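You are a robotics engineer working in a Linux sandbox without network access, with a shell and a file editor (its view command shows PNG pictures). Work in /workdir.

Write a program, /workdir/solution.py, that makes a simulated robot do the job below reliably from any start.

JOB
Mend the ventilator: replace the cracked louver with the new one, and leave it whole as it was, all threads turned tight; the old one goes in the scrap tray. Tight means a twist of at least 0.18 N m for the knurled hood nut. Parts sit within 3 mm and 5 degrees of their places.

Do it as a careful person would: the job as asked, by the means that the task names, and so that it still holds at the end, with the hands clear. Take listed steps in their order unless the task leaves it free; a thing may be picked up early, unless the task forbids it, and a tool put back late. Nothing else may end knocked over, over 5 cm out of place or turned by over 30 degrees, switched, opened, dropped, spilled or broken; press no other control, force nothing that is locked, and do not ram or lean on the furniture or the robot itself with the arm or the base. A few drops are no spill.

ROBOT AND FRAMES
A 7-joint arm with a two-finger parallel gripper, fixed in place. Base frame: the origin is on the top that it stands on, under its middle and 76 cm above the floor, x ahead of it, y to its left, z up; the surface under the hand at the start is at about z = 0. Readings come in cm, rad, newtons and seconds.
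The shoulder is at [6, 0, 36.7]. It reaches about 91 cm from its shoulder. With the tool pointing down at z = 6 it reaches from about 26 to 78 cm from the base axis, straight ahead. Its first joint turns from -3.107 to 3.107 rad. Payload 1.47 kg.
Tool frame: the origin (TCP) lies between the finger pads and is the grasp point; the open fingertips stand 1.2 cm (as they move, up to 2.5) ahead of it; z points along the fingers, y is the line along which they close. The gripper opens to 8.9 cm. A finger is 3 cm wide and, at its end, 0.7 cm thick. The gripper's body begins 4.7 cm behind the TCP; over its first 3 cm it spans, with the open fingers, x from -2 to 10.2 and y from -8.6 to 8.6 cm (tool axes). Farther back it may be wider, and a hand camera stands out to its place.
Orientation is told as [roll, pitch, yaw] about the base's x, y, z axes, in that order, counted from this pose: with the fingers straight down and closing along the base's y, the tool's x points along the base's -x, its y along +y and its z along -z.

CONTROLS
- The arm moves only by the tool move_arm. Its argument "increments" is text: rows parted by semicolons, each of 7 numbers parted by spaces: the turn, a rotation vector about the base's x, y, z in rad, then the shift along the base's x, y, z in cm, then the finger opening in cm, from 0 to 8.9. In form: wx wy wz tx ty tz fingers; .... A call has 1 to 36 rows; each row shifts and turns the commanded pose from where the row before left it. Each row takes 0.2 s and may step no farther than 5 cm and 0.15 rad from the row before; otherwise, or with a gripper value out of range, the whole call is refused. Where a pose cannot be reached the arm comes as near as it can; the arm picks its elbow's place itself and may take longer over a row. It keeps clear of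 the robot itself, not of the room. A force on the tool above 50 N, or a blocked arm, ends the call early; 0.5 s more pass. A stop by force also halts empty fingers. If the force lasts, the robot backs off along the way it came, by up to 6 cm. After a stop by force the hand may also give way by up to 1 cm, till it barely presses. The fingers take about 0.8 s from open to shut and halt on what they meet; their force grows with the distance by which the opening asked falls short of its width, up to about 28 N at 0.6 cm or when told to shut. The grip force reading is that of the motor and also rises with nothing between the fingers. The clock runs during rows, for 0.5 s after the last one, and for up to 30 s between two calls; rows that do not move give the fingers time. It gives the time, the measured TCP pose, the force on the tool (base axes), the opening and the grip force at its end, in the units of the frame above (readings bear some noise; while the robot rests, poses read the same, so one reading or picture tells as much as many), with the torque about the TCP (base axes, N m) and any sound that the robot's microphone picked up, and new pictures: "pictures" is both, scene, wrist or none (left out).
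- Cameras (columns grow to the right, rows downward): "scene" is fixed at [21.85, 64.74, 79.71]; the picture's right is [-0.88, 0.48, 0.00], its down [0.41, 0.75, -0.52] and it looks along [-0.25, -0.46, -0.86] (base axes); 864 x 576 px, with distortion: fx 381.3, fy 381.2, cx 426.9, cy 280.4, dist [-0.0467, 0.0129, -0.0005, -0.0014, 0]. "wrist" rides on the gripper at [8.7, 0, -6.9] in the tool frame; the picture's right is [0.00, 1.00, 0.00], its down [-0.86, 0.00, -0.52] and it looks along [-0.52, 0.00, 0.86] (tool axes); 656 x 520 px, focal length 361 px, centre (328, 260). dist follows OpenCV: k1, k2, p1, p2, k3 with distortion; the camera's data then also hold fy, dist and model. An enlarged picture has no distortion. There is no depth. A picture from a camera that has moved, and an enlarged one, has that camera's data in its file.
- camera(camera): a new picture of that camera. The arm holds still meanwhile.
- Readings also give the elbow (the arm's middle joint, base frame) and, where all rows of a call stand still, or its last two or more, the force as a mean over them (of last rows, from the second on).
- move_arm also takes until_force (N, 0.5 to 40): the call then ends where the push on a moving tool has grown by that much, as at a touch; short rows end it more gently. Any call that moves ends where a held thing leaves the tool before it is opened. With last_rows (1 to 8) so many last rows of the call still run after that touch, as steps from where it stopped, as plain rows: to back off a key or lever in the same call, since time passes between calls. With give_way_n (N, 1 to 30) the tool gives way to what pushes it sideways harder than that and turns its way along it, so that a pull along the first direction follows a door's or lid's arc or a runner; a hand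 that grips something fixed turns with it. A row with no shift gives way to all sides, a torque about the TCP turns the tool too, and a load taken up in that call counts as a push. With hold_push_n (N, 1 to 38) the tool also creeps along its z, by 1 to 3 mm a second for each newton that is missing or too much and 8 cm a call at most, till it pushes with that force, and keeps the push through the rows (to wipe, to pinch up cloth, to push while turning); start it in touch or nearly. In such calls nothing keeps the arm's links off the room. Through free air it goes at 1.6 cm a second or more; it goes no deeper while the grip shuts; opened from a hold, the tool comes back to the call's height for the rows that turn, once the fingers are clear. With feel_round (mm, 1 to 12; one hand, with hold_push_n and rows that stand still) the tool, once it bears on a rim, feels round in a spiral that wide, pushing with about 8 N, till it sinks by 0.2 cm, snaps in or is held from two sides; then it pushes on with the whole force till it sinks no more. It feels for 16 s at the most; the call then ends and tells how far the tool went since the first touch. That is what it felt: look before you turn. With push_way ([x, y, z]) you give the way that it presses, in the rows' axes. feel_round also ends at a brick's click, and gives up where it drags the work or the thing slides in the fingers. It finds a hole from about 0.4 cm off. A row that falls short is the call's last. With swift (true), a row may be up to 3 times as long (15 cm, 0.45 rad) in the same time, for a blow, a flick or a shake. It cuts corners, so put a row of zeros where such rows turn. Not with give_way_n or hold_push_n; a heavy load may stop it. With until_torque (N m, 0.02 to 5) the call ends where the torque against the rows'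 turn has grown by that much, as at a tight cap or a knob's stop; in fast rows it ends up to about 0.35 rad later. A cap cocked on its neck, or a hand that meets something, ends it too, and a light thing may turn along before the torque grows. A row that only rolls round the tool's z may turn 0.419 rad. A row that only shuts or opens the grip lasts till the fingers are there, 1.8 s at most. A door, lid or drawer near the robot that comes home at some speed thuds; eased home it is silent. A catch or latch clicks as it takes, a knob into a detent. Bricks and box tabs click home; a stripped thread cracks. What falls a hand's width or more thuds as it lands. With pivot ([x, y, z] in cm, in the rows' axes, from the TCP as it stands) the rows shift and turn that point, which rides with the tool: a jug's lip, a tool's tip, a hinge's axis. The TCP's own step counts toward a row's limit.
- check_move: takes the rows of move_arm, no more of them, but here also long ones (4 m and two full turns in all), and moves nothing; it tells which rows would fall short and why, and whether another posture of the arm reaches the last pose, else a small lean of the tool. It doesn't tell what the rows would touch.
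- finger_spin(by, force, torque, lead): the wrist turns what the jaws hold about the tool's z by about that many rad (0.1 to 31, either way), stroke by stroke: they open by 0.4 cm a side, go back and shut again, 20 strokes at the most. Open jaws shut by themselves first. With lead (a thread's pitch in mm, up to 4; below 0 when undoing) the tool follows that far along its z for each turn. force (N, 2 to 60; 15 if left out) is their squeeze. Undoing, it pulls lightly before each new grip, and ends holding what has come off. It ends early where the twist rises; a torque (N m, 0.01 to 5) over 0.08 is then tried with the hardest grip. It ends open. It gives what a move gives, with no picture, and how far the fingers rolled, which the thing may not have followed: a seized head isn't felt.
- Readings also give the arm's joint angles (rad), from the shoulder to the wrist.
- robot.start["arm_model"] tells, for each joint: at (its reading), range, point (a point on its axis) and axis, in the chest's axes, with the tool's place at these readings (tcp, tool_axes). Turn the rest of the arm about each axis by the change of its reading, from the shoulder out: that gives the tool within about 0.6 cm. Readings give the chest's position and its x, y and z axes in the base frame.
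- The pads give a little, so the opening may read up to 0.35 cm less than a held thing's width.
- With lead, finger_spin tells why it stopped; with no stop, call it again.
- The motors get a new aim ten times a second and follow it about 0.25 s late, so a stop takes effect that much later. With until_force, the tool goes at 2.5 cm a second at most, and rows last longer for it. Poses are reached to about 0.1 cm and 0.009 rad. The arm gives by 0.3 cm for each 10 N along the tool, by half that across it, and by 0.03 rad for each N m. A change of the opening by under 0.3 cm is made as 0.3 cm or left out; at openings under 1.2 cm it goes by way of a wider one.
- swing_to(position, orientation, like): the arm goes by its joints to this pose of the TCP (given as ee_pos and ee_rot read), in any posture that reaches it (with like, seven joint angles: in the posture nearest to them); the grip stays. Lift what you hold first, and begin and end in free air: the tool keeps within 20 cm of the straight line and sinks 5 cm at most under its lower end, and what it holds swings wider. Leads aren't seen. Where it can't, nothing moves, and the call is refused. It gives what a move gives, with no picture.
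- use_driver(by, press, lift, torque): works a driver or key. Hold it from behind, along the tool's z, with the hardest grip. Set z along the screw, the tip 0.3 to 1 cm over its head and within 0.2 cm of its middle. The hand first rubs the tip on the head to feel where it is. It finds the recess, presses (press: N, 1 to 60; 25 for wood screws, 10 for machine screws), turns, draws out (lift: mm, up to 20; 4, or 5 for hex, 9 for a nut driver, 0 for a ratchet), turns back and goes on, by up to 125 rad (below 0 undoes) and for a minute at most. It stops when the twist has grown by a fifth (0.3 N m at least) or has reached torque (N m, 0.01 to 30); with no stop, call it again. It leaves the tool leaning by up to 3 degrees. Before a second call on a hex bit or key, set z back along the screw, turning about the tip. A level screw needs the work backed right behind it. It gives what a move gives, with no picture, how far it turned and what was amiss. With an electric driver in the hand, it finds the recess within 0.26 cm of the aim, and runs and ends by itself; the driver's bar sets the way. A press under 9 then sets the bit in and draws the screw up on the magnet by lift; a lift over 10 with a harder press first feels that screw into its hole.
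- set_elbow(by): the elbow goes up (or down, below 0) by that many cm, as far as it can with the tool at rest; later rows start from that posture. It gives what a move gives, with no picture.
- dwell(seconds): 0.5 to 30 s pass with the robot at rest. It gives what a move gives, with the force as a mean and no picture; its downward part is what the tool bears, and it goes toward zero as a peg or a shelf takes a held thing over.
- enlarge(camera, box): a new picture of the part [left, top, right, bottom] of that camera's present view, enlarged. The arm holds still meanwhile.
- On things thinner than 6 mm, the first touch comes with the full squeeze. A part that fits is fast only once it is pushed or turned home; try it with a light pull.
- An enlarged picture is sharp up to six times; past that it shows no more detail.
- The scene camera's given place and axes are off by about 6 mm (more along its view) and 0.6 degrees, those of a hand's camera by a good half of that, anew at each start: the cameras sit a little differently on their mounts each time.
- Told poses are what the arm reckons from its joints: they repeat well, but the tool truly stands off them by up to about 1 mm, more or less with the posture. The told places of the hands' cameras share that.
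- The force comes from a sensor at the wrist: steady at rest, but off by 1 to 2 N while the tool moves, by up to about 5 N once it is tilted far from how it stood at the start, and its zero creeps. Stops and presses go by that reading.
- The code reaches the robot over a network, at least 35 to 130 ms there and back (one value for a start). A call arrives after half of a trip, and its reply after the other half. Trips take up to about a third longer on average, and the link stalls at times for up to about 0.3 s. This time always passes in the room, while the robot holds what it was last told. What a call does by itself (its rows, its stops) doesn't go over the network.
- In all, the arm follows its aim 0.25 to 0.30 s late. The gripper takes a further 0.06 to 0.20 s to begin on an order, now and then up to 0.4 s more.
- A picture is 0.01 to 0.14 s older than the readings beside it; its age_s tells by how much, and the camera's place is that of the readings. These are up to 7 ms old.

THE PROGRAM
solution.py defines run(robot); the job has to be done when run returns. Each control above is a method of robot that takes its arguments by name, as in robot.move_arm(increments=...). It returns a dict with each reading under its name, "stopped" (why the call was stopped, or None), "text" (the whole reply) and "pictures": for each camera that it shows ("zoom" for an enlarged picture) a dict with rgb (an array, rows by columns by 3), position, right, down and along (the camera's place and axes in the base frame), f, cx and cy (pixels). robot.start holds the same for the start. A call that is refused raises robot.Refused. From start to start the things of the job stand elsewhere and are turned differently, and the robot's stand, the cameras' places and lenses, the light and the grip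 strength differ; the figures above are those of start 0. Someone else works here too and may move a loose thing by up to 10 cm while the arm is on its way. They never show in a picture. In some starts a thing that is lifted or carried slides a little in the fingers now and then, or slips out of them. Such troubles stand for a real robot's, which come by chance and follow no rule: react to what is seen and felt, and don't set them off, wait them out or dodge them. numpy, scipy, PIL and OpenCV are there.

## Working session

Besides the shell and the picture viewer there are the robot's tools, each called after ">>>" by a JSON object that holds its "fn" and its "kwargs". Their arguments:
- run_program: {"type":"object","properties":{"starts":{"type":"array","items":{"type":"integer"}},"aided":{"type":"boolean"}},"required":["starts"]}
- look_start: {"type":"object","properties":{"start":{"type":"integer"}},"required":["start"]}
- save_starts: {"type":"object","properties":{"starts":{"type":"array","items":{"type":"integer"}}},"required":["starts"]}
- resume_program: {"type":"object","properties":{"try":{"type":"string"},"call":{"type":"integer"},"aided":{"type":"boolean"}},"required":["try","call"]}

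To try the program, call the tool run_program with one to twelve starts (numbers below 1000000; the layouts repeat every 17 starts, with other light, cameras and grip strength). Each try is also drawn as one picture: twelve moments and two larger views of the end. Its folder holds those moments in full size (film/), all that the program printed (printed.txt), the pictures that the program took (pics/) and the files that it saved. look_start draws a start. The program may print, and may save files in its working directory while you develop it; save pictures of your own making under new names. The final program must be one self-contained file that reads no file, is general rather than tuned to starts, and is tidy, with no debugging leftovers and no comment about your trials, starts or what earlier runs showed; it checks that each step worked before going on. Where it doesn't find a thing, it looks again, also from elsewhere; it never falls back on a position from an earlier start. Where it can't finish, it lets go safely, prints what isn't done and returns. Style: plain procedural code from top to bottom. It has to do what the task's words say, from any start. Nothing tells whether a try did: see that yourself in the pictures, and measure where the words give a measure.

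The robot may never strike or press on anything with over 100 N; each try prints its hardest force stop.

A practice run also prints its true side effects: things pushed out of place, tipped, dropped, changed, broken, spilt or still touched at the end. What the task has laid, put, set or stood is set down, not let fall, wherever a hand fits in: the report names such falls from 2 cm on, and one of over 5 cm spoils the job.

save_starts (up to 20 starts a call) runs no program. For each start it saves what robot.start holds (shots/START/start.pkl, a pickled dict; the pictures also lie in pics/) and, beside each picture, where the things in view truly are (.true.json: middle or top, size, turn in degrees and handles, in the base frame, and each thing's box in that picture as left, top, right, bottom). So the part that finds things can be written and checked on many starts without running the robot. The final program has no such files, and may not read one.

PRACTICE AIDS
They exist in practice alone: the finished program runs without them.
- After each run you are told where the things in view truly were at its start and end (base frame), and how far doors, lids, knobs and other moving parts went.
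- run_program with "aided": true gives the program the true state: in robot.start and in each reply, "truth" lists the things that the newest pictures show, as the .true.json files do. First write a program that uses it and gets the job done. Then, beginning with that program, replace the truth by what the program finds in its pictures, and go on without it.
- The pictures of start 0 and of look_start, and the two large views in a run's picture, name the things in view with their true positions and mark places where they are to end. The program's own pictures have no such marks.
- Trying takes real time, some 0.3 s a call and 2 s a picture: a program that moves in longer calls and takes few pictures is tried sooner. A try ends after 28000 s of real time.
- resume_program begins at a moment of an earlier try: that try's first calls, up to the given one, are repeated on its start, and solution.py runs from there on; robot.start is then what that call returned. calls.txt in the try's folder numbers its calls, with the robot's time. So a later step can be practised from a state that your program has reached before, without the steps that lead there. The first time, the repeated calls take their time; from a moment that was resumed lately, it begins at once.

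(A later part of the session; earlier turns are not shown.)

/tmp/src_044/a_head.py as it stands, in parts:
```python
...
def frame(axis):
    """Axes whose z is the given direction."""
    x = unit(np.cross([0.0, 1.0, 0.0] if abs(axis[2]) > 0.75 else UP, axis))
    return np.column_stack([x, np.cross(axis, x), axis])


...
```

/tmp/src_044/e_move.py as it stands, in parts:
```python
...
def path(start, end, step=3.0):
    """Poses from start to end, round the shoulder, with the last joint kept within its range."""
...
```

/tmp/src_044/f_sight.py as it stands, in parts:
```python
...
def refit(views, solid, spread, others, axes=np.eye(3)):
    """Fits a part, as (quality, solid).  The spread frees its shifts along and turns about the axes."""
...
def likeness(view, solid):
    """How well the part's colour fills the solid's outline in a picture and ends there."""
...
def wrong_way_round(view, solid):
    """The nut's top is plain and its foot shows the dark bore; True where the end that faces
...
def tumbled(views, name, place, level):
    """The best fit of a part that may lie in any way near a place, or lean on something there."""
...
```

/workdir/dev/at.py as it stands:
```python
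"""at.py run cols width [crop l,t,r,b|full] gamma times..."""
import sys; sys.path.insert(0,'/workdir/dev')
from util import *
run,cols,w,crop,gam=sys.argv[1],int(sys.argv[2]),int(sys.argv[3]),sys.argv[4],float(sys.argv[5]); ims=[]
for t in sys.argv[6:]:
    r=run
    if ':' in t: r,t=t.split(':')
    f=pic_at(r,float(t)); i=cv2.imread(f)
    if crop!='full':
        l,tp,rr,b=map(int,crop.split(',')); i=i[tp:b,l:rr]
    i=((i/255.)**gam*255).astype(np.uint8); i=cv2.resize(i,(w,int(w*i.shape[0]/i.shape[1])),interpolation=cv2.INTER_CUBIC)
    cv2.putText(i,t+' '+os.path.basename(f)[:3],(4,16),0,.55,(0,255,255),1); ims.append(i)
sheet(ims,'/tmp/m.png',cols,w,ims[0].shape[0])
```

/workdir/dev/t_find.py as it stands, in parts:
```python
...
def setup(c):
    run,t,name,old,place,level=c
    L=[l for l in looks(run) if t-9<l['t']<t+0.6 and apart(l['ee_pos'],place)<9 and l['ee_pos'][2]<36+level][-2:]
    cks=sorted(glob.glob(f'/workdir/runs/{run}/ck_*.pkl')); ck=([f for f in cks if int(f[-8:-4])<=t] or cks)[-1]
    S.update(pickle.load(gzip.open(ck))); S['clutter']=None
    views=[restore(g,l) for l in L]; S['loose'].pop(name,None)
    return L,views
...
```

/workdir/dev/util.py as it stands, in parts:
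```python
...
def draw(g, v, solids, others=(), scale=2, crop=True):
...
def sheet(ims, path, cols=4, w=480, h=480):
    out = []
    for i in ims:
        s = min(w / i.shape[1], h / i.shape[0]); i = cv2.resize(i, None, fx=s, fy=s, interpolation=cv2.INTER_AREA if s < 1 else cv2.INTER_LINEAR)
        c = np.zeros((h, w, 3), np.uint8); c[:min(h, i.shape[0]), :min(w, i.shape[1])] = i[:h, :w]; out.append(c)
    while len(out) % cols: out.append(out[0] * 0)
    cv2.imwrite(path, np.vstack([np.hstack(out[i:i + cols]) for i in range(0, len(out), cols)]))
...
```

```bash
cd /workdir && f() { grep -v bore runs/$1/log.txt | awk -v a=$2 -v b=$3 '$1>=a && $1<=b' | cut -c1-190 | grep -v 'held?' ; }; echo == 8; f 045_start8 185 215 | head -30; echo == 10; f 045_start10 275 345 | grep -v '  free' | head -30; echo == 11; f 045_start11 500 660 | grep -v '  free' | head -40; echo == 3; f 045_start3 185 760 | grep -v '  free' | grep -v 'on rod'| cut -c1-130 | head -70
```

```text
== 8
188 SOUND heard: thud
191 DROP hood [7.81 52.27 27.52] []
191 TROUBLE the hood left the fingers [4.02 56.57 27.49] 0.00 
210 pole [9.29 50.16 0.02 -0.01] 0.87
210 on rod hood 0.26 0.04 15.78
210 on rod hood 0.28 0.08 14.58
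210 on rod hood 0.24 0.04 17.23
210 spots [[0.79 23.50 47.50 0.00] [0.79 -0.50 79.50 0.00] [0.70 24.00 31.50 0.00] [0.63 35.50 34.50 0.00] [0.28 15.00 50.50 12.50] [0.46 28.00 33.00 0.00] [0.36 27.50 47.50 0.00] [0.35 -28.
== 10
278 SOUND heard: thud
280 DROP cracked louver [68.46 -13.96 18.43] [[[66.30 -14.30 2.10] 0]]
280 TROUBLE the cracked louver left the fingers [68.45 -13.95 14.66] 0.00 
300 pole [52.42 -17.72 0.00 0.00] 0.85
300 on rod cracked louver 0.01 0.00 12.50
300 on rod cracked louver 0.25 0.00 12.72
300 on rod cracked louver 0.15 0.00 13.70
300 spots [[0.96 66.00 -14.50 0.00] [0.57 68.50 -48.50 0.00] [0.36 56.50 -50.00 0.00] [0.27 48.00 -51.00 0.00]]
313 tumbled cracked louver [[0.76 66.20 -14.30 2.10 0.00 0.00 1.00] [0.40 67.20 -14.20 3.10 1.00 0.04 0.00] [0.36 67.10 -13.90 3.10 -0.85 -0.52 0.00] [0.36 67.10 -13.90 3.10 0.85 0.52 0.00] 
318 part cracked louver 1.07 0.97 [66.25 -14.31 0.40] [0.00 0.00 1.00]
323 TROUBLE the fingers met something on their way to the cracked louver [66.12 -14.34 8.25] 6.99 
328 part cracked louver 0.94 0.97 [66.41 -14.36 0.40] [0.00 0.00 1.00]
332 TROUBLE the fingers met something on their way to the cracked louver [66.25 -14.32 8.33] 6.99 
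339 part cracked louver 0.99 0.98 [66.59 -14.34 0.40] [0.00 0.00 1.00]
343 TROUBLE the fingers met something on their way to the cracked louver [66.62 -14.30 8.38] 6.99 
== 11
501 held nut 0.86 [0.00 0.00 2.86] [-0.00 0.00 -1.00]
507 SOUND heard: thud
509 DROP nut [46.19 24.91 26.06] []
509 TROUBLE the nut left the fingers [48.19 22.81 26.14] 0.00 
527 pole [53.29 16.31 -0.01 -0.01] 0.80
527 on rod nut 0.37 -0.92 17.84
527 on rod nut 0.15 -0.98 19.10
527 on rod nut 0.11 -0.98 18.40
527 spots [[1.07 44.50 2.50 0.00] [0.22 51.50 22.00 12.50] [0.21 50.50 21.50 0.00] [0.55 84.00 13.00 0.00] [0.25 55.50 21.50 0.00] [0.19 48.50 12.50 0.00] [0.43 6.50 16.00 0.00] [0.03 47.00 
544 tumbled nut [[0.71 44.70 2.20 0.90 0.00 0.00 -1.00] [0.64 44.70 2.40 1.70 0.71 0.05 0.71] [0.58 44.80 2.40 1.70 -0.71 0.05 0.71] [0.57 44.70 2.20 1.70 -0.06 -1.00 0.00] [0.56 44.70 2.20 
554 part nut 0.62 0.97 [44.67 2.17 2.30] [0.00 0.00 -1.00]
562 held nut 0.73 [-0.43 0.00 1.24] [0.43 -0.00 0.90]
569 park [40.00 30.00 0.00] True
575 set down nut -0.37
587 tumbled nut [[0.66 38.40 30.10 1.70 0.36 0.93 0.00] [0.66 38.40 30.10 1.70 0.35 0.94 0.00] [0.45 38.40 30.10 1.70 -0.15 -0.99 0.00] [0.42 38.50 30.10 1.70 -0.51 -0.86 0.00] [0.41 38.40 3
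593 part nut 0.77 0.90 [38.00 28.80 1.66] [0.33 0.94 0.00]
601 held nut 0.80 [-0.94 0.00 2.00] [0.90 -0.00 -0.44]
606 park [40.00 30.00 0.00] True
611 set down nut 0.52
615 part nut 0.70 0.72 [39.94 29.78 0.00] [0.00 0.00 1.00]
618 part nut 0.82 0.95 [40.00 29.88 0.00] [0.00 0.00 1.00]
626 held nut 0.87 [-0.03 0.00 2.83] [0.00 0.00 -1.00]
630 SWING [0.15 0.63 1.02 1.29 2.62 -1.50 -2.75]
630 TROUBLE the arm cannot be unwound: it found no way there; nothing moved [40.04 29.85 38.05] 3.36 
633 SWING [0.53 0.48 0.30 1.27 3.00 -1.42 -3.04]
633 TROUBLE the arm cannot be unwound: it found no way there; nothing moved [39.98 29.89 37.95] 3.36 
635 held nut 0.71 [-0.03 0.00 2.83] [0.00 -0.00 -1.00]
637 SWING [0.53 0.48 0.31 1.26 3.00 -1.42 -3.04]
637 TROUBLE the arm cannot be unwound: it found no way there; nothing moved [39.97 29.89 38.05] 3.36 
638 held nut 0.73 [-0.03 -0.00 2.83] [0.00 -0.00 -1.00]
640 SWING [0.53 0.48 0.31 1.27 3.00 -1.42 -3.04]
640 TROUBLE the arm cannot be unwound: it found no way there; nothing moved [39.97 29.89 37.91] 3.36 
643 SWING [0.48 0.49 0.39 1.26 2.96 -1.42 -3.01]
643 TROUBLE the arm cannot be unwound: it found no way there; nothing moved [39.99 29.89 38.02] 3.36 
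645 held nut 0.75 [-0.03 0.00 2.83] [0.00 -0.00 -1.00]
647 SWING [0.48 0.49 0.39 1.26 2.96 -1.42 -3.01]
647 TROUBLE the arm cannot be unwound: it found no way there; nothing moved [39.99 29.89 38.02] 3.36 
648 held nut 0.74 [-0.03 -0.00 2.82] [0.00 -0.00 -1.00]
650 SWING [0.44 0.50 0.46 1.27 2.93 -1.43 -2.98]
650 TROUBLE the arm cannot be unwound: it found no way there; nothing moved [40.00 29.90 37.99] 3.36 
== 3
190 SOUND heard: thud
192 DROP nut [28.00 34.00 22.24] []
192 TROUBLE the nut left the fingers [28.00 34.04 18.28] 0.00 
215 spots [[1.04 24.50 36.00 0.00] [0.50 9.50 17.50 0.00] [0.29 39.50 27.50 0.00] [0.50 37.50 67.00 0.00] [0.28 40.00 22.50 0.00] 
231 tumbled nut [[0.69 24.70 36.30 0.90 0.00 0.00 -1.00] [0.57 24.90 36.20 1.70 0.19 -0.68 0.71] [0.51 24.90 36.20 1.70 0.07 0.70 
239 part nut 0.78 0.92 [24.89 36.25 2.46] [-0.02 -0.01 -1.00]
247 held nut 0.77 [-0.51 -0.00 1.40] [0.42 0.00 0.91]
252 park [42.00 42.00 0.00] True
258 set down nut -0.42
270 SWING [0.98 1.06 -0.59 0.46 -2.63 -1.67 3.00]
282 tumbled nut [[0.40 41.70 41.70 1.70 0.90 0.44 0.00] [0.39 41.70 41.70 1.70 0.90 0.44 0.00] [0.33 41.70 41.30 1.70 -0.70 -0.12 
282 TROUBLE the nut is not where it was set down [40.94 41.43 11.00] 8.87 
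301 spots [[0.91 42.00 41.50 0.00] [0.35 45.50 31.00 12.50] [0.45 36.50 66.50 0.00] [0.28 39.50 25.50 0.00] [0.52 7.50 16.50 0.00]
313 tumbled nut [[0.49 41.80 41.60 1.70 0.92 0.40 0.00] [0.41 41.80 41.60 1.70 0.89 0.46 0.00] [0.34 41.90 41.60 1.70 0.31 0.64 0.
324 tumbled nut [[0.09 46.70 32.30 13.40 0.00 0.00 -1.00] [0.09 44.30 34.20 14.20 -0.04 -1.00 0.00] [0.05 45.60 31.10 14.20 0.64 0
341 pole [44.92 25.39 -0.02 -0.02] 0.77
341 spots [[0.98 42.00 41.50 0.00] [0.48 42.50 71.00 0.00] [0.28 39.00 25.00 12.50] [0.49 7.00 18.50 0.00] [0.14 39.50 27.50 0.00]
353 tumbled nut [[0.24 41.80 71.90 1.70 -1.00 -0.03 0.00] [0.16 41.70 71.40 1.70 -0.85 0.53 0.00] [0.16 41.60 71.50 1.70 -0.76 0.6
364 tumbled nut [[0.04 37.30 28.10 13.80 0.00 0.00 1.00] [0.04 38.70 26.10 14.20 -0.57 0.42 0.71] [0.03 39.40 25.90 14.20 -0.91 0.
381 spots [[0.92 42.00 41.50 0.00] [0.53 39.50 69.00 0.00] [0.57 9.00 19.00 0.00] [0.26 40.00 22.50 0.00] [0.21 49.00 28.50 0.00] 
392 tumbled nut [[0.17 41.10 71.00 1.70 -0.84 0.54 0.00] [0.14 41.00 70.80 1.70 0.71 -0.71 0.00] [0.13 41.30 71.40 1.70 -1.00 0.05
412 spots [[0.89 41.50 42.00 0.00] [0.32 35.50 26.00 0.00] [0.23 49.50 28.00 0.00] [0.27 43.50 21.50 12.50] [0.25 40.50 22.00 0.00
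427 tumbled nut [[0.23 40.20 29.40 2.90 0.78 -0.63 0.00] [0.22 40.90 29.80 2.90 -0.62 0.79 0.00] [0.20 41.50 30.00 2.90 0.15 -0.99
437 tumbled nut [[0.17 49.30 29.70 2.90 -0.68 -0.73 0.00] [0.17 49.20 29.80 2.90 -0.65 -0.76 0.00] [0.17 48.40 30.30 2.90 0.11 -0.
454 spots [[1.03 42.00 41.50 0.00] [0.72 39.00 69.00 0.00] [0.51 36.00 66.00 0.00] [0.56 12.00 19.00 0.00] [0.21 41.50 29.50 0.00]
464 tumbled nut [[0.23 37.90 68.50 1.70 -0.13 0.99 0.00] [0.23 37.50 67.80 1.70 -0.69 0.72 0.00] [0.19 38.20 68.60 1.70 -0.75 0.67
484 spots [[0.91 42.00 41.50 0.00] [0.48 40.00 28.50 12.50] [0.48 39.00 67.00 0.00] [0.54 7.50 26.00 0.00] [0.25 39.50 23.50 0.00]
498 tumbled nut [[0.03 41.60 32.20 14.20 0.70 -0.08 0.71] [0.03 41.60 31.40 14.20 0.31 0.64 0.71] [0.03 41.40 31.10 14.20 0.57 -0.
511 tumbled nut [[0.17 42.30 72.30 1.70 -0.71 -0.05 0.71] [0.16 42.30 72.30 1.70 -0.68 0.20 0.71] [0.13 41.70 71.50 1.70 -0.82 0.5
529 spots [[0.98 41.50 41.50 0.00] [0.32 47.50 30.50 0.00] [0.30 39.50 26.50 0.00] [0.25 47.00 31.00 12.50] [0.22 43.50 31.00 0.00
542 tumbled nut [[0.15 48.70 30.30 2.90 -0.64 -0.77 0.00] [0.13 50.00 28.60 2.90 -0.86 -0.51 0.00] [0.12 50.00 28.30 2.90 -0.70 0.
559 spots [[0.93 41.50 41.50 0.00] [0.26 48.00 30.00 0.00] [0.31 50.00 22.50 0.00] [0.30 44.00 20.00 0.00] [0.16 43.50 30.50 0.00]
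570 tumbled nut [[0.24 49.00 21.00 2.90 -0.58 0.81 0.00] [0.20 49.50 21.40 2.90 -0.69 0.72 0.00] [0.15 45.30 21.90 2.90 0.92 -0.40
578 tumbled nut [[0.22 43.00 19.60 2.90 0.42 0.91 0.00] [0.18 43.60 19.30 2.90 0.32 0.95 0.00] [0.17 43.80 19.50 2.90 -0.30 0.64 0
596 spots [[0.94 42.00 41.50 0.00] [0.34 46.00 31.00 12.50] [0.56 8.00 16.50 0.00] [0.28 39.50 25.50 0.00] [0.26 49.00 29.00 0.00]
608 tumbled nut [[0.49 41.80 41.60 1.70 0.92 0.38 0.00] [0.37 41.90 41.60 1.70 0.89 0.46 0.00] [0.37 41.70 41.60 1.70 -0.98 -0.21 
616 part nut 0.89 0.95 [40.44 40.99 1.66] [0.92 0.40 0.00]
624 held nut 0.66 [-0.92 0.00 1.89] [0.90 0.00 -0.43]
630 park [28.00 34.00 0.00] True
636 set down nut 0.77
641 part nut 0.43 0.61 [28.15 33.57 0.00] [0.00 0.00 1.00]
646 part nut 0.88 0.87 [27.95 33.52 0.00] [0.00 0.00 1.00]
654 held nut 0.83 [0.00 -0.00 2.71] [-0.00 0.00 -1.00]
658 park [28.00 34.00 0.00] True
663 set down nut 0.03
667 part nut 0.80 0.85 [28.04 34.00 0.00] [0.00 0.00 1.00]
667 STEP hood set_aside
672 pole [44.89 25.38 -0.03 -0.03] 0.88
682 held hood 0.76 [-0.02 -0.00 4.31] [0.00 -0.00 -1.00]
686 SOUND heard: thud
689 DROP hood [48.61 22.25 27.54] [[[76.20 -1.40 3.30] 0]]
689 TROUBLE the hood left the fingers [52.13 18.29 27.56] 0.00 
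710 pole [44.94 25.41 -0.04 0.01] 0.92
710 spots [[0.94 24.50 18.50 0.00] [0.82 76.50 -1.00 0.00] [0.64 42.00 -1.00 0.00] [0.60 50.00 -9.50 0.00] [0.64 71.50 -9.50 0.00]
725 tumbled hood [[0.24 75.00 -1.60 1.60 -0.10 0.69 -0.72] [0.24 75.70 -2.10 0.70 0.00 0.00 -1.00] [0.24 75.10 -1.80 1.60 0.30 -0.
737 tumbled hood [[0.29 41.20 -2.00 1.60 -0.70 0.02 -0.72] [0.29 42.20 -2.10 1.60 0.41 -0.56 -0.72] [0.28 42.60 -2.30 0.70 0.00 0.
755 pole [44.95 25.39 -0.04 0.02] 0.93
755 spots [[0.82 25.00 17.00 0.00] [0.81 77.00 -1.50 0.00] [0.63 42.50 -1.00 0.00] [0.57 49.50 -9.50 0.00] [0.43 45.00 30.00 0.00]
```

```bash
cd /workdir && tail -n +1 runs/045_start8/log.txt | tail -22 | cut -c1-200; sed -n 78,100p runs/045_start8/calls.txt; python3 dev/at.py 045_start3 4 320 full 1.0 276 281 307 313 719 725 045_start10:318 045_start10:339 045_start8:200 045_start8:205 045_start8:210 045_start8:225
```

```text
175 pole [9.34 50.11 0.02 0.00] 0.91
184   held? 0.81 0.82 [0.01 -0.00 4.27] [0.00 -0.00 -1.00]
184   held? 0.81 0.82 [0.02 -0.00 4.27] [-0.01 -0.00 -1.00]
184 held hood 0.81 [0.00 -0.00 4.27] [0.00 -0.00 -1.00]
188 SOUND heard: thud
191 DROP hood [7.81 52.27 27.52] []
191 TROUBLE the hood left the fingers [4.02 56.57 27.49] 0.00 
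210 pole [9.29 50.16 0.02 -0.01] 0.87
210 on rod hood 0.26 0.04 15.78
210 on rod hood 0.28 0.08 14.58
210 on rod hood 0.24 0.04 17.23
210 spots [[0.79 23.50 47.50 0.00] [0.79 -0.50 79.50 0.00] [0.70 24.00 31.50 0.00] [0.63 35.50 34.50 0.00] [0.28 15.00 50.50 12.50] [0.46 28.00 33.00 0.00] [0.36 27.50 47.50 0.00] [0.35 -28.50 62.00 0
222 tumbled hood [[0.79 -0.00 79.50 0.70 0.00 0.00 -1.00] [0.24 0.30 79.60 1.60 -0.03 0.70 -0.72] [0.22 0.20 79.70 1.60 -0.31 0.62 -0.72] [0.20 -0.20 79.00 1.60 -0.69 0.10 -0.72] [0.17 -1.10 80.10 1.6
222 TROUBLE there is no room for the hand at the hood [0.18 71.35 10.94] 8.88 
226 TROUBLE there is no room for the hand at the hood [0.22 71.32 14.93] 8.88 
229 TROUBLE there is no room for the hand at the hood [0.20 71.39 18.92] 8.88 
233 TROUBLE there is no room for the hand at the hood [0.16 71.26 22.93] 8.88 
235 TROUBLE there is no room for the hand at the hood [0.17 71.13 23.76] 8.88 out of reach
238 TROUBLE there is no room for the hand at the hood [0.19 70.91 25.25] 8.88 out of reach
241 TROUBLE there is no room for the hand at the hood [0.27 70.75 26.21] 8.88 out of reach
244 TROUBLE there is no room for the hand at the hood [0.21 70.61 27.11] 8.88 out of reach
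247 TROUBLE there is no room for the hand at the hood [0.31 70.48 27.86] 8.88 out of reach
78 170.2 s move_arm
79 173.9 s move_arm
80 174.7 s move_arm
81 175.6 s move_arm
82 177.8 s move_arm
83 179.6 s move_arm
84 182.4 s move_arm
85 183.3 s move_arm
86 184.1 s move_arm
87 185.7 s move_arm
88 186.9 s move_arm
89 188.1 s move_arm
90 190.8 s move_arm
91 190.9 s camera
92 190.9 s camera
93 192.7 s move_arm
94 194.3 s move_arm
95 199.1 s move_arm
96 199.8 s move_arm
97 204.3 s move_arm
98 205.1 s move_arm
99 209.6 s move_arm
100 210.3 s move_arm
```

View /tmp/m.png

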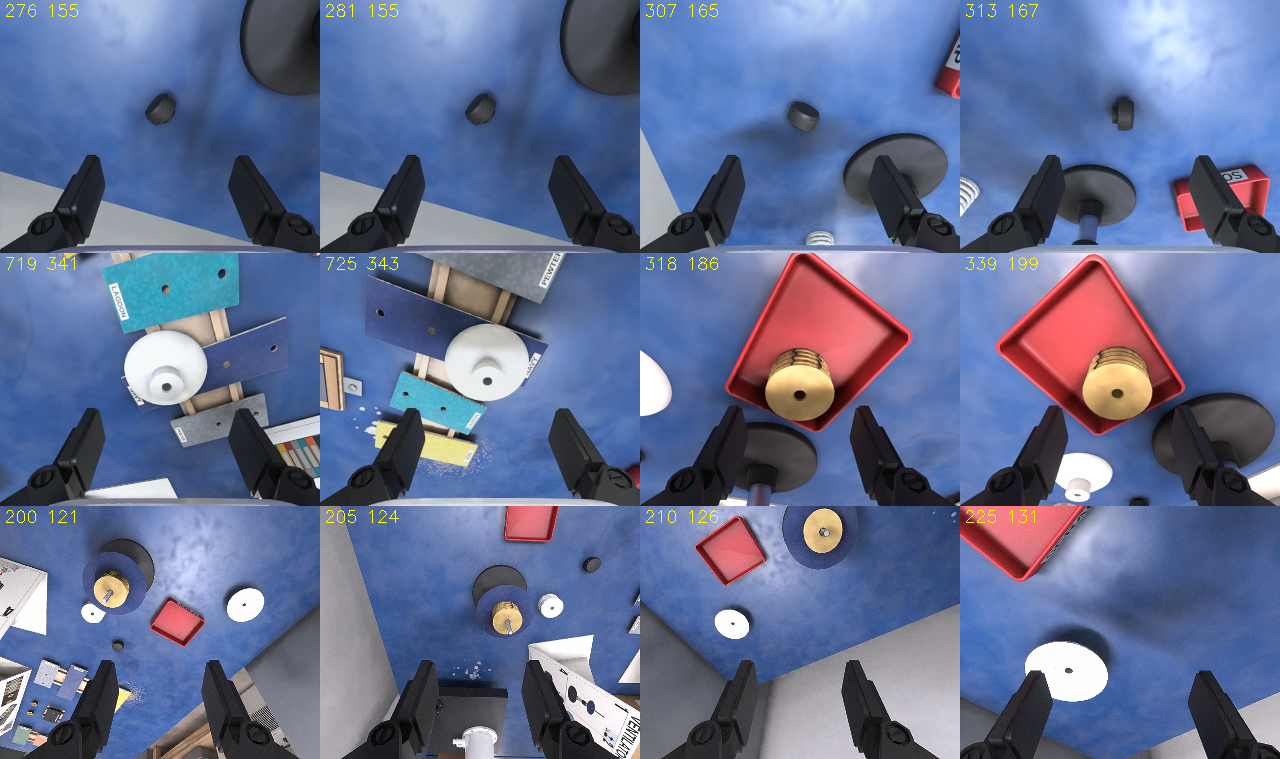

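```bash
cd /workdir && cat > /tmp/t.py <<'E'
import sys; sys.path.insert(0,'/workdir/dev')
from t_find import *
ims=[]
for c in [('045_start3',313,'nut',0,np.array([42,41.5,0]),0.0),('045_start3',282,'nut',0,np.array([42,41.5,0]),0.0)]:
    L,views=setup(c)
    q,s=tumbled(views,'nut',c[4],0.0)
    print(q,s,[l['t'] for l in L])
    for v in views:
        print('  edge',refit([v],s,[.01,.01],[])[0],refit([v],s,[1,1,0,0,0,.2],[]),'like',likeness(v,s),wrong_way_round(v,s))
        ims.append(draw(g,v,[s],[],5))
    print(refit(views,s,[1,1,.5,.2,.2],[],frame(s[2])))
sheet(ims,'/tmp/m.png',4,320,320)
E
python3 /tmp/t.py; grep -E 'mount|SWING' runs/045_start3/log.txt
```

```text
0.4168875813484192 ('nut', array([40.64, 40.99,  1.66]), array([0.88, 0.47, 0.  ])) [309.4, 313.4]
  edge 0.4945674538612366 (0.7011658549308777, ('nut', array([40.55, 41.02,  1.66]), array([0.9 , 0.43, 0.  ]))) like 0.6808846 False
  edge 0.32629847526550293 (0.598395049571991, ('nut', array([40.8 , 40.94,  1.66]), array([0.9 , 0.44, 0.  ]))) like 0.7966485 False
(0.5428938865661621, ('nut', array([40.72, 41.  ,  1.85]), array([0.88, 0.47, 0.02])))
0.5746762156486511 ('nut', array([40.53, 41.06,  1.66]), array([0.89, 0.45, 0.  ])) [281.7]
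  edge 0.5704405903816223 (0.5827341675758362, ('nut', array([40.53, 41.06,  1.66]), array([0.89, 0.45, 0.  ]))) like 0.7395787 False
(0.8443304896354675, ('nut', array([40.33, 41.15,  1.14]), array([0.9 , 0.44, 0.01])))
30 mount [44.99 25.33 0.31 -0.51 -0.91 0.00 -0.00 -0.00 0.01 0.00] 0.90
270 SWING [0.98 1.06 -0.59 0.46 -2.63 -1.67 3.00]
```

View /tmp/m.png

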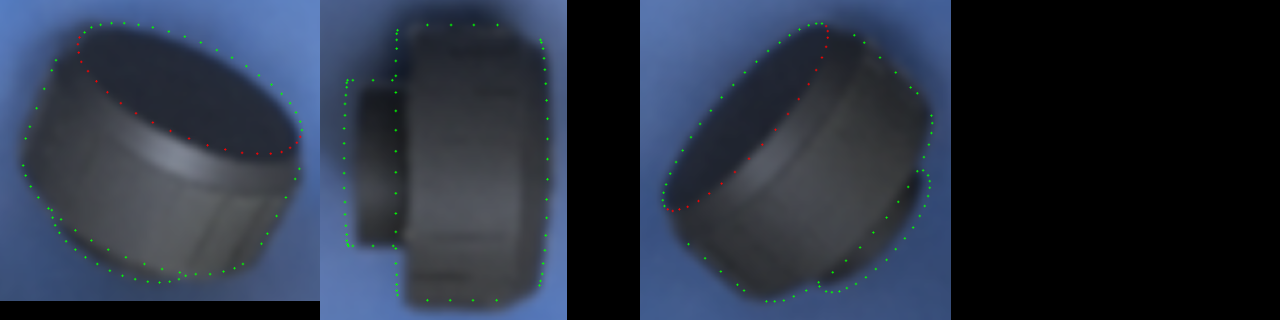

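```bash
cd /workdir && ls && ls dev src && wc -l src/*.py && cat dev/build.py dev/ed.py dev/log.py
```

```text
dev
pics
runs
shots
solution.py
src
start0
dev:
aided.py
aided_lib.py
at.py
base.py
build.py
ed.py
log.py
mont.py
resume.py
t_bare.py
t_bore.py
t_cal.py
t_cal2.py
t_choose.py
t_find.py
t_grip.py
t_like.py
t_park.py
t_part.py
t_rim.py
t_rim2.py
t_rod.py
t_room.py
t_shape.py
t_shape2.py
util.py
x_base.py
x_chaos.py
x_drop.py
x_entry.py
x_nut.py
x_nut2.py
x_spin.py
x_survey.py
x_tight.py

src:
a_head.py
b_vision.py
c_find.py
d_room.py
e_move.py
f_sight.py
g_job.py
  141 src/a_head.py
  259 src/b_vision.py
  108 src/c_find.py
  161 src/d_room.py
  161 src/e_move.py
  368 src/f_sight.py
  550 src/g_job.py
 1748 total
"""build.py [extra files]: src/*.py (+ extras) -> solution.py"""
import sys,glob
parts=sorted(glob.glob('/workdir/src/*.py'))+sys.argv[1:]
open('/workdir/solution.py','w').write('\n\n\n'.join(open(p).read().strip('\n') for p in parts)+'\n')
def sub(path, old, new, n=1):
    s=open('/workdir/'+path).read()
    assert s.count(old)>=1, (path, old)
    assert n==0 or s.count(old)==n, (path, old, s.count(old))
    open('/workdir/'+path,'w').write(s.replace(old,new))
def func(path, name, new):
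    """replace a top-level def"""
    import re
    s=open('/workdir/'+path).read()
    m=re.search(r'^def %s\(.*?(?=\n\n\n|\Z)'%name, s, re.S|re.M)
    assert m, name
    if new.strip(): s=s[:m.start()]+new.strip('\n')+s[m.end():]
    else: s=s[:m.start()]+s[m.end():].lstrip('\n')
    open('/workdir/'+path,'w').write(s)
def log(*items):
    def text(x):
        if isinstance(x, (float, np.floating)): return '%.2f' % x
        if isinstance(x, (np.ndarray, list, tuple)): return '[' + ' '.join(map(text, x)) + ']'
        return str(x)
    with open('log.txt', 'a') as f:
        f.write('%.0f ' % S['reading']['clock'] + ' '.join(map(text, items)) + '\n')


_look = look


def look():
    import json
    view = _look()
    r = S['reading']
    with open('looks.txt', 'a') as f:
        f.write(json.dumps(dict(t=r['clock'], ee_pos=r['ee_pos'], ee_rot=r['ee_rot'], opening=r['opening'], mount=list(S['mount']), held=S['held'], nut=S['nut foot'], cam=[x.tolist() for x in S['hand camera']],
                                hand=[list(x) for x in S['in hand']] if S['held'] else None, pole=list(S['pole']), on=S['on'],
                                tray=[list(S['tray'][0]), S['tray'][1]] if S['tray'] else None,
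                                loose={k: [list(s[1]), list(s[2])] for k, s in S['loose'].items()})) + '\n')
    return view


def checkpoint():
    import pickle, gzip
    keep = {k: v for k, v in S.items() if k not in ('robot', 'reading', 'clutter')}
    pickle.dump(keep, gzip.open('ck_%04d.pkl' % round(S['reading']['clock']), 'wb', 1))


_take, _persist, _put_on, _note = take, persist, put_on, note


def note(reading):
    _note(reading)
    heard = [l for l in reading.get('text', '').split('\n') if 'sound' in l or 'heard' in l or 'microphone' in l]
    if heard:
        log('SOUND', *heard)


def take(name):
    checkpoint()
    return _take(name)


def put_on(name, seat):
    checkpoint()
    return _put_on(name, seat)


def persist(step, name):
    S['brought'] = S.get('brought', 0) + 1
    if S['brought'] < S.get('skip', 0):
        return
    log('STEP', name, step.__name__)
    return _persist(step, name)
```

```bash
cd /workdir && cat src/a_head.py src/b_vision.py
```

```text
"""Mend the ventilator: nut and hood off, cracked louver into the scrap tray, new louver on,
hood on, nut on and tight.  Lengths are in cm, angles in rad, all in the base frame."""
import cv2
import numpy as np
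from scipy import ndimage
from scipy.spatial import cKDTree
from scipy.spatial.transform import Rotation

UP = np.array([0.0, 0.0, 1.0])
DOWN = np.diag([-1.0, 1.0, -1.0])       # the tool's axes at yaw 0
SHOULDER = np.array([6.0, 0.0, 36.7])

# The parts are solids of revolution.  "shape" is the (radius, height) profile from the foot up,
# "creases" are circles that show as edges inside the outline, "rests" are the tilts at which a
# part can lie still, "width" is what the fingers grip at the height "waist", "grip" is the height
# of the TCP over the part's foot when they do, and "seat" is the foot's height on the ventilator.
LOUVER = dict(shape=[(0, 0), (2.7, 0), (2.7, 3.4), (0, 3.4)],
              creases=[(2.7, 3.4), (0.52, 3.36), (2.7, 0), (0.52, 0.04)],
              rests=[0, np.pi / 2], width=5.4, grip=2.95, waist=1.7, seat=12.5)
PARTS = {
    'pole': dict(shape=[(0, 0), (7, 0), (7, 0.9), (6.7, 1.2), (2, 1.2), (1.7, 3.5), (1.3, 3.5),
                        (1.3, 11.6), (4, 11.6), (5.1, 12.25), (5.8, 12.25), (5.8, 12.5), (0.4, 12.5),
                        (0.4, 19.6), (0.3, 19.7), (0, 19.7)],
                 creases=[], colour='black'),
    'new louver': dict(LOUVER, colour='white'),
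    'cracked louver': dict(LOUVER, colour='ochre'),
    'hood': dict(shape=[(0, 0), (4.5, 0), (4.32, 0.55), (3.2, 1.4), (1.6, 1.8), (1.6, 3.2), (0, 3.2)],
                 creases=[(1.6, 3.2), (0.52, 3.16)], colour='white',
                 rests=[0, 2.37, np.pi], width=3.2, grip=4.35, waist=2.5, seat=15.3),
    'nut': dict(shape=[(0, 0), (1, 0), (1, 0.6), (1.6, 0.6), (1.66, 0.85), (1.66, 1.9), (1.49, 2.3), (0, 2.3)],
                creases=[(1.49, 2.3), (0.42, 0.02)], colour='black',
                rests=[0, np.pi / 4, np.pi / 2, np.pi], width=3.35, grip=2.8, waist=1.35, seat=18.5),
}
SLATS = [1.14, 1.94, 2.75]              # heights of the rims of a louver's slats
ASSEMBLY = ['cracked louver', 'hood', 'nut']
TRAY = np.array([12.0, 10.0, 2.8])
TRAY_FLOOR = 0.4
PLATE = 12.5
ROD_TOP = 19.7
NUT_LOOSE = 19.2                        # the nut's foot where it rests on the start of the thread
LEAD = 0.125 / (2 * np.pi)              # the thread's rise for each rad
SWING = 2.3                             # the last joint turns from -SWING to SWING in a stroke
TIGHT = 0.3                             # N m; well over the 0.18 asked
GIVE = 0.03                             # how far the arm gives along the tool for each N
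PITCHES = np.linspace(-0.45, 0.9, 10)   # how the tool can lean near the table, camera down to up
TWISTS = np.linspace(-2.4, 2.4, 25)     # where the last joint can stand

S = {}                                  # what the program knows while it runs


# ---------------------------------------------------------------- geometry

def wrap(angle):
    return (angle + np.pi) % (2 * np.pi) - np.pi


def unit(v):
    return v / (np.linalg.norm(v, axis=-1, keepdims=True) + 1e-12)


def at(p, z):
    return np.array([p[0], p[1], z], float)


def apart(p, q):
    return float(np.hypot(p[0] - q[0], p[1] - q[1]))


def heading(angle):
    return np.array([np.cos(angle), np.sin(angle), 0.0])


def bearing(p, origin=SHOULDER):
    return np.arctan2(p[1] - origin[1], p[0] - origin[0])


def turn_by(vector):
    return Rotation.from_rotvec(vector).as_matrix()


def turn_between(a, b):
    return Rotation.from_matrix(b @ a.T).as_rotvec()


def upright(yaw):
    return turn_by(UP * yaw) @ DOWN


def yaw_of(axes):
    return np.arctan2(-axes[0, 1], axes[1, 1])


def twist_of(position, axes):
    """About where the arm's last joint stands in this pose."""
    return wrap(np.pi + bearing(position) - yaw_of(axes))


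def twisted(position, twist, pitch=0.0):
    """The tool's axes with the last joint at about this twist; a pitch raises the camera."""
    return upright(np.pi + bearing(position) - twist) @ turn_by([0.0, pitch, 0.0])


def frame(axis):
    """Axes whose z is the given direction."""
    x = unit(np.cross([0.0, 1.0, 0.0] if abs(axis[2]) > 0.75 else UP, axis))
    return np.column_stack([x, np.cross(axis, x), axis])


def lean(axis):
    return float(np.arccos(np.clip(axis[2], -1, 1)))


def height(name):
    return PARTS[name]['shape'][-1][1]


def radius(name):
    return max(r for r, _ in PARTS[name]['shape'])


def spread_for(name):
    return PARTS[name]['width'] + 2.6


def tip_reach(opening):
    """How far the fingertips stand ahead of the TCP."""
    return np.sqrt(5.5 ** 2 - (opening / 2 - 0.9) ** 2) - 3.0


def inside(points, solid, margin=0.0):
    """Which points lie in a solid, given as (name, foot, axis), grown by the margin."""
    name, foot, axis = solid
    r, z = np.array(PARTS[name]['shape'][1:-1], float).T
    d = points - foot
    h = d @ axis
    across = np.sqrt(np.maximum((d * d).sum(-1) - h * h, 0))
    z = z + 1e-6 * np.arange(len(z))
    limit = np.max([np.interp(h + s, z, r) for s in np.linspace(-1, 1, 5) * max(margin, 0)], 0)
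    return (h > -margin) & (h < z[-1] + margin) & (across < limit + margin)


def in_tray(points, margin=0.0):
    """Which points lie over the tray's floor, by the margin inside its walls."""
    if not S['tray']:
        return np.zeros(points.shape[:-1], bool)
    centre, yaw = S['tray']
    return np.all(np.abs((points - centre) @ turn_by(UP * yaw))[..., :2] < TRAY[:2] / 2 - margin, -1)


# ---------------------------------------------------------------- pictures

def camera_of(picture):
    axes = np.column_stack([picture[k] for k in ('right', 'down', 'along')])
    return np.array(picture['position'], float), Rotation.from_matrix(axes).as_matrix()


def make_view(camera):
    """The newest picture of a camera, with its colour maps and the hand as it stood."""
    picture, wrist = S['reading']['pictures'][camera], camera == 'wrist'
    rgb = cv2.GaussianBlur(np.asarray(picture['rgb'], np.float32), (0, 0), 0.8)
    red, green, blue = cv2.split(cv2.GaussianBlur(rgb, (0, 0), 0.8))
    blueness = (blue - red) / (blue + red + 20)
    warmth = (red - green) / (red + green + 20)
    value = np.maximum(np.maximum(red, green), blue)

    def ramp(x, low, high):
        return np.clip((x - low) / (high - low), 0, 1)

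    grey = ramp(np.abs(blueness), 0.2, 0.1)
    colours = {
        'table': ramp(blueness, 0.12, 0.22) * ramp(warmth, 0.0, -0.02) * ramp(blue - red, 14, 26),
        'white': ramp(np.abs(blueness), 0.14, 0.05) * ramp(value, 90, 190),
        'pale': ramp(np.abs(blueness), 0.16, 0.08) * ramp(value, 55, 105),
        'black': np.maximum(grey, ramp(value, 50, 30)) * ramp(value, 150, 100),
        'red': ramp(warmth, 0.1, 0.2) * ramp(green - blue, 30, 15),
        'ochre': ramp((green - blue) / (green + blue + 20), 0.04, 0.12) * ramp(warmth, 0.22, 0.16),
    }
    return dict(rgb=rgb, colours=colours, wrist=wrist, camera=camera_of(picture),
                f=np.array([picture['f'], picture.get('fy', picture['f'])], float),
                centre=np.array([picture['cx'], picture['cy']], float), dist=picture.get('dist'),
                tcp=S['tcp'], tool=S['tool'], opening=S['reading']['opening'],
                held=held_solid() if wrist and S['held'] else None)


def eye(view, mount=None):
    """Place and axes of the camera.  The mount holds the hand camera's errors: a shift and a turn
    on the gripper, and a tilt of the whole hand against its told pose."""
    if not view['wrist']:
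        return view['camera']
    mount = S['mount'] if mount is None else mount
    position, axes = S['hand camera']
    tool = turn_by(at(mount[6:], 0)) @ view['tool']
    return view['tcp'] + tool @ (position + mount[:3]), tool @ axes @ turn_by(mount[3:6])


def project(view, points, mount=None):
    position, axes = eye(view, mount)
    d = (points - position) @ axes
    xy = d[..., :2] / np.maximum(d[..., 2:], 1e-3)
    xy = np.clip(xy, -3, 3)
    if view['dist'] is not None:
        k1, k2, p1, p2, k3 = view['dist']
        x, y = xy[..., 0], xy[..., 1]
        q = np.minimum(x * x + y * y, 2.5)
        s = 1 + q * (k1 + q * (k2 + q * k3))
        xy = np.stack([x * s + 2 * p1 * x * y + p2 * (q + 2 * x * x),
                       y * s + 2 * p2 * x * y + p1 * (q + 2 * y * y)], -1)
    return xy * view['f'] + view['centre'] - 0.5


def sample(image, pixels):
    shape = pixels.shape[:-1]
    flat = pixels.reshape(-1, 2).astype(np.float32)
    flat = np.concatenate([flat, np.zeros((-len(flat) % 1024, 2), np.float32)]).reshape(-1, 1024, 2)
    values = cv2.remap(image, flat[..., 0], flat[..., 1], cv2.INTER_LINEAR)
    return values.reshape(-1, *image.shape[2:])[:int(np.prod(shape))].reshape(shape + image.shape[2:])


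def in_picture(view, pixels, border=2):
    size = np.array(view['rgb'].shape[1::-1])
    return np.all((pixels > border) & (pixels < size - 1 - border), -1)


def in_fingers(view, points):
    x, y, z = np.moveaxis((points - view['tcp']) @ view['tool'], -1, 0)
    back = tip_reach(view['opening']) + 0.15 - z
    out = np.abs(y) - view['opening'] / 2
    return (back > 0) & (back < 8) & (np.abs(x) < 1.7) & (out > -0.08) \
        & (out < 0.95 + np.clip(back - 0.8, 0, 3.5))


def past_tray(view, points):
    """Which points the camera sees over the tray's walls."""
    way = eye(view)[0] - points
    at_rim = points + way * np.maximum(TRAY[2] - points[:, 2:], 0) / np.maximum(way[:, 2:], 1)
    return in_tray(points, 0.2) == in_tray(at_rim, 0.2)


def visible(view, points, solids):
    """Which points the camera sees past the solids, the tray's walls and the fingers."""
    position = eye(view)[0]
    way = unit(position - points)[:, None]
    seen = in_picture(view, project(view, points), 4) & past_tray(view, points)
    for solid in solids:
        middle = solid[1] + solid[2] * height(solid[0]) / 2
        size = np.hypot(radius(solid[0]), height(solid[0]) / 2)
        steps = ((middle - points) * way[:, 0]).sum(-1)[:, None] + np.arange(-size, size, 0.2)
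        hits = inside(points[:, None] + way * steps[..., None], solid, -0.04)
        seen &= ~(hits & (steps > 0.15)).any(1)
    if view['wrist']:
        steps = np.arange(4, 16, 0.2)[:, None]
        near = np.linalg.norm(position - points, axis=1)[:, None] > steps.T
        seen &= ~(in_fingers(view, position - way * steps) & near).any(1)
    return seen


def edges_of(view, solid, others):
    """Visible edge points of a solid in its own axes, with their normals in the picture
    and a flag for those on the outline."""
    name, foot, axis = solid
    axes = frame(axis)
    camera = (eye(view)[0] - foot) @ axes
    shape = np.array(PARTS[name]['shape'], float)
    slopes = np.diff(shape, axis=0)
    normals = unit(np.column_stack([slopes[:, 1], -slopes[:, 0]]))
    points, tangents, outline = [], [], []

    def circle(r, z):
        a = np.linspace(0, 2 * np.pi, int(24 + 12 * r), endpoint=False)
        out = np.column_stack([np.cos(a), np.sin(a), 0 * a])
        return out, out * r + UP * z

    def facing(normal, out, p):
        return ((out * normal[0] + UP * normal[1]) * (camera - p)).sum(1) > 0

    def add(p, tangent, flag):
        points.append(p)
        tangents.append(tangent)
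        outline.append(np.full(len(p), flag))

    for i in range(1, len(shape) - 1):
        if slopes[i - 1, 0] * slopes[i, 1] > slopes[i - 1, 1] * slopes[i, 0]:
            out, p = circle(*shape[i])
            before, after = facing(normals[i - 1], out, p), facing(normals[i], out, p)
            add(p[before != after], np.cross(UP, out[before != after]), True)
            if tuple(shape[i]) in PARTS[name]['creases']:
                add(p[before & after], np.cross(UP, out[before & after]), False)
    for r, z in PARTS[name]['creases']:
        if r < 1 and (camera[2] - z) * (z - height(name) / 2) > 0:
            out, p = circle(r, z)
            add(p, np.cross(UP, out), False)
    for (r, z), slope, normal in zip(shape, slopes, normals):
        cosine = (r - (camera[2] - z) * normal[1] / max(normal[0], 1e-6)) / np.hypot(*camera[:2])
        if abs(cosine) < 1 and slope[1] > 0.5:
            for side in (-1, 1):
                out = heading(np.arctan2(camera[1], camera[0]) + side * np.arccos(cosine))
                along = out * slope[0] + UP * slope[1]
                t = np.linspace(0.1, 0.9, int(2 + 2.5 * slope[1]))[:, None]
                add(out * r + UP * z + t * along, unit(along) + 0 * t, True)
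    points, tangents, outline = map(np.concatenate, (points, tangents, outline))
    world = foot + points @ axes.T
    keep = visible(view, world, [solid] + others)
    world = world[keep]
    step = unit(project(view, world + 0.01 * tangents[keep] @ axes.T) - project(view, world))
    return points[keep], step[:, ::-1] * [1, -1], outline[keep]


def contrast(view, pixels, normals, offsets):
    """Strength of the colour step across each edge point, at offsets along its normal."""
    line = pixels[:, None] + normals[:, None] * offsets[:, None]
    step = sample(view['rgb'], line + normals[:, None]) - sample(view['rgb'], line - normals[:, None])
    return np.linalg.norm(step, axis=-1) * in_picture(view, line)


def nearest_edges(view, pixels, normals, reach):
    """Offset of the picture's edge from each point, and how far it can be trusted."""
    offsets = np.linspace(-reach - 1, reach + 1, 41)
    strength = contrast(view, pixels, normals, offsets)
    peaks = (strength[:, 1:-1] >= strength[:, :-2]) & (strength[:, 1:-1] > strength[:, 2:])
    merit = peaks * np.sqrt(strength[:, 1:-1]) * np.exp(-(offsets[1:-1] / (reach + 1)) ** 2)
    best = merit.argmax(1) + 1
    rows = np.arange(len(best))
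    left, peak, right = (strength[rows, best + k] for k in (-1, 0, 1))
    shift = np.clip(0.5 * (left - right) / np.minimum(left + right - 2 * peak, -1e-6), -1, 1)
    trust = peaks[rows, best - 1] * np.clip((peak - 4) / 16, 0, 1)
    return offsets[best] + shift * (offsets[1] - offsets[0]), trust


def model_edges(view, solids, others, gap):
    """Edge points of each solid; creases within gap pixels of an outline are left out."""
    edges = [edges_of(view, s, solids[:k] + solids[k + 1:] + list(others)) for k, s in enumerate(solids)]
    pixels = [project(view, s[1] + e[0] @ frame(s[2]).T) for s, e in zip(solids, edges)]
    outline = np.concatenate([p[e[2]] for p, e in zip(pixels, edges)] + [np.full((1, 2), -1e3)])
    tree = cKDTree(outline)
    keep = [e[2] | (tree.query(p)[0] > gap) for p, e in zip(pixels, edges)]
    return [(k, e[0][m], e[1][m], p[m]) for k, (e, p, m) in enumerate(zip(edges, pixels, keep)) if m.any()]


def fit(views, model, start, spread, reaches, others=(), calibrate=False):
    """Fits model(numbers), a list of solids, to the edges in the views.  With calibrate the
    last eight numbers are the camera's mount.  Gives the numbers and the share of the edges
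    that were found in place."""
    start, spread = np.array(start, float), np.array(spread, float)
    numbers = start.copy()

    def errors(x):
        rows, solids = [], model(x)
        for view, k, points, normals, target in matches:
            _, foot, axis = solids[k]
            pixels = project(view, foot + points @ frame(axis).T, x[-8:] if calibrate else None)
            rows.append(((pixels - target) * normals).sum(1))
        return np.concatenate(rows)

    for reach in reaches:
        matches, trust = [], []
        for view in views:
            for k, points, normals, pixels in model_edges(view, model(numbers), others, reach + 4):
                offset, weight = nearest_edges(view, pixels, normals, reach)
                matches.append((view, k, points, normals, pixels + normals * offset[:, None]))
                trust.append(weight)
        if sum(map(len, trust)) < 15:
            return numbers, 0.0
        trust = np.concatenate(trust)
        error = errors(numbers)
        slope = np.column_stack([(errors(numbers + d) - error) / 0.01 for d in np.diag(0.01 * spread)])
        step = np.zeros(len(numbers))
        for scale in np.array([2, 1, 0.5, 0.25, 0.25, 0.25]) * reach:
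            weight = trust / (1 + ((error + slope @ step) / scale) ** 2) ** 2
            step = -np.linalg.solve((slope.T * weight) @ slope + np.eye(len(step)),
                                    (slope.T * weight) @ error + (numbers - start) / spread)
        numbers = numbers + step * spread
        if calibrate:
            S['mount'] = numbers[-8:]
    return numbers, float(np.mean(trust * (np.abs(errors(numbers)) < 0.4 * reaches[-1] + 0.3)))


def best_shift(views, solids, span, others=()):
    """The level shift of the solids, up to span, that lays their edges best on the pictures',
    and how well it does."""
    line = np.linspace(-span, span, 2 * int(span / 0.15) + 1)
    shifts = np.stack(np.meshgrid(line, line, [0.0]), -1).reshape(-1, 3)
    score, count = np.zeros(len(shifts)), 10
    for view in views:
        for k, points, normals, _ in model_edges(view, solids, others, 5):
            pixels = project(view, solids[k][1] + points[::2] @ frame(solids[k][2]).T + shifts[:, None])
            across = 1.5 * normals[::2]
            step = sample(view['rgb'], pixels + across) - sample(view['rgb'], pixels - across)
            step = np.linalg.norm(step, axis=-1) * in_picture(view, pixels)
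            score += (step / (step + 30)).sum(1)
            count += step.shape[1]
    return shifts[score.argmax()], score.max() / count


def stack(centre, names, play=(0, 0)):
    """The pole at centre with the named parts on it; all but the nut have play on the rod."""
    return [('pole', at(centre, 0), UP)] + \
        [(n, at(centre, S['nut foot']) if n == 'nut' else at(centre, 0) + at(play, PARTS[n]['seat']), UP)
         for n in names]
```

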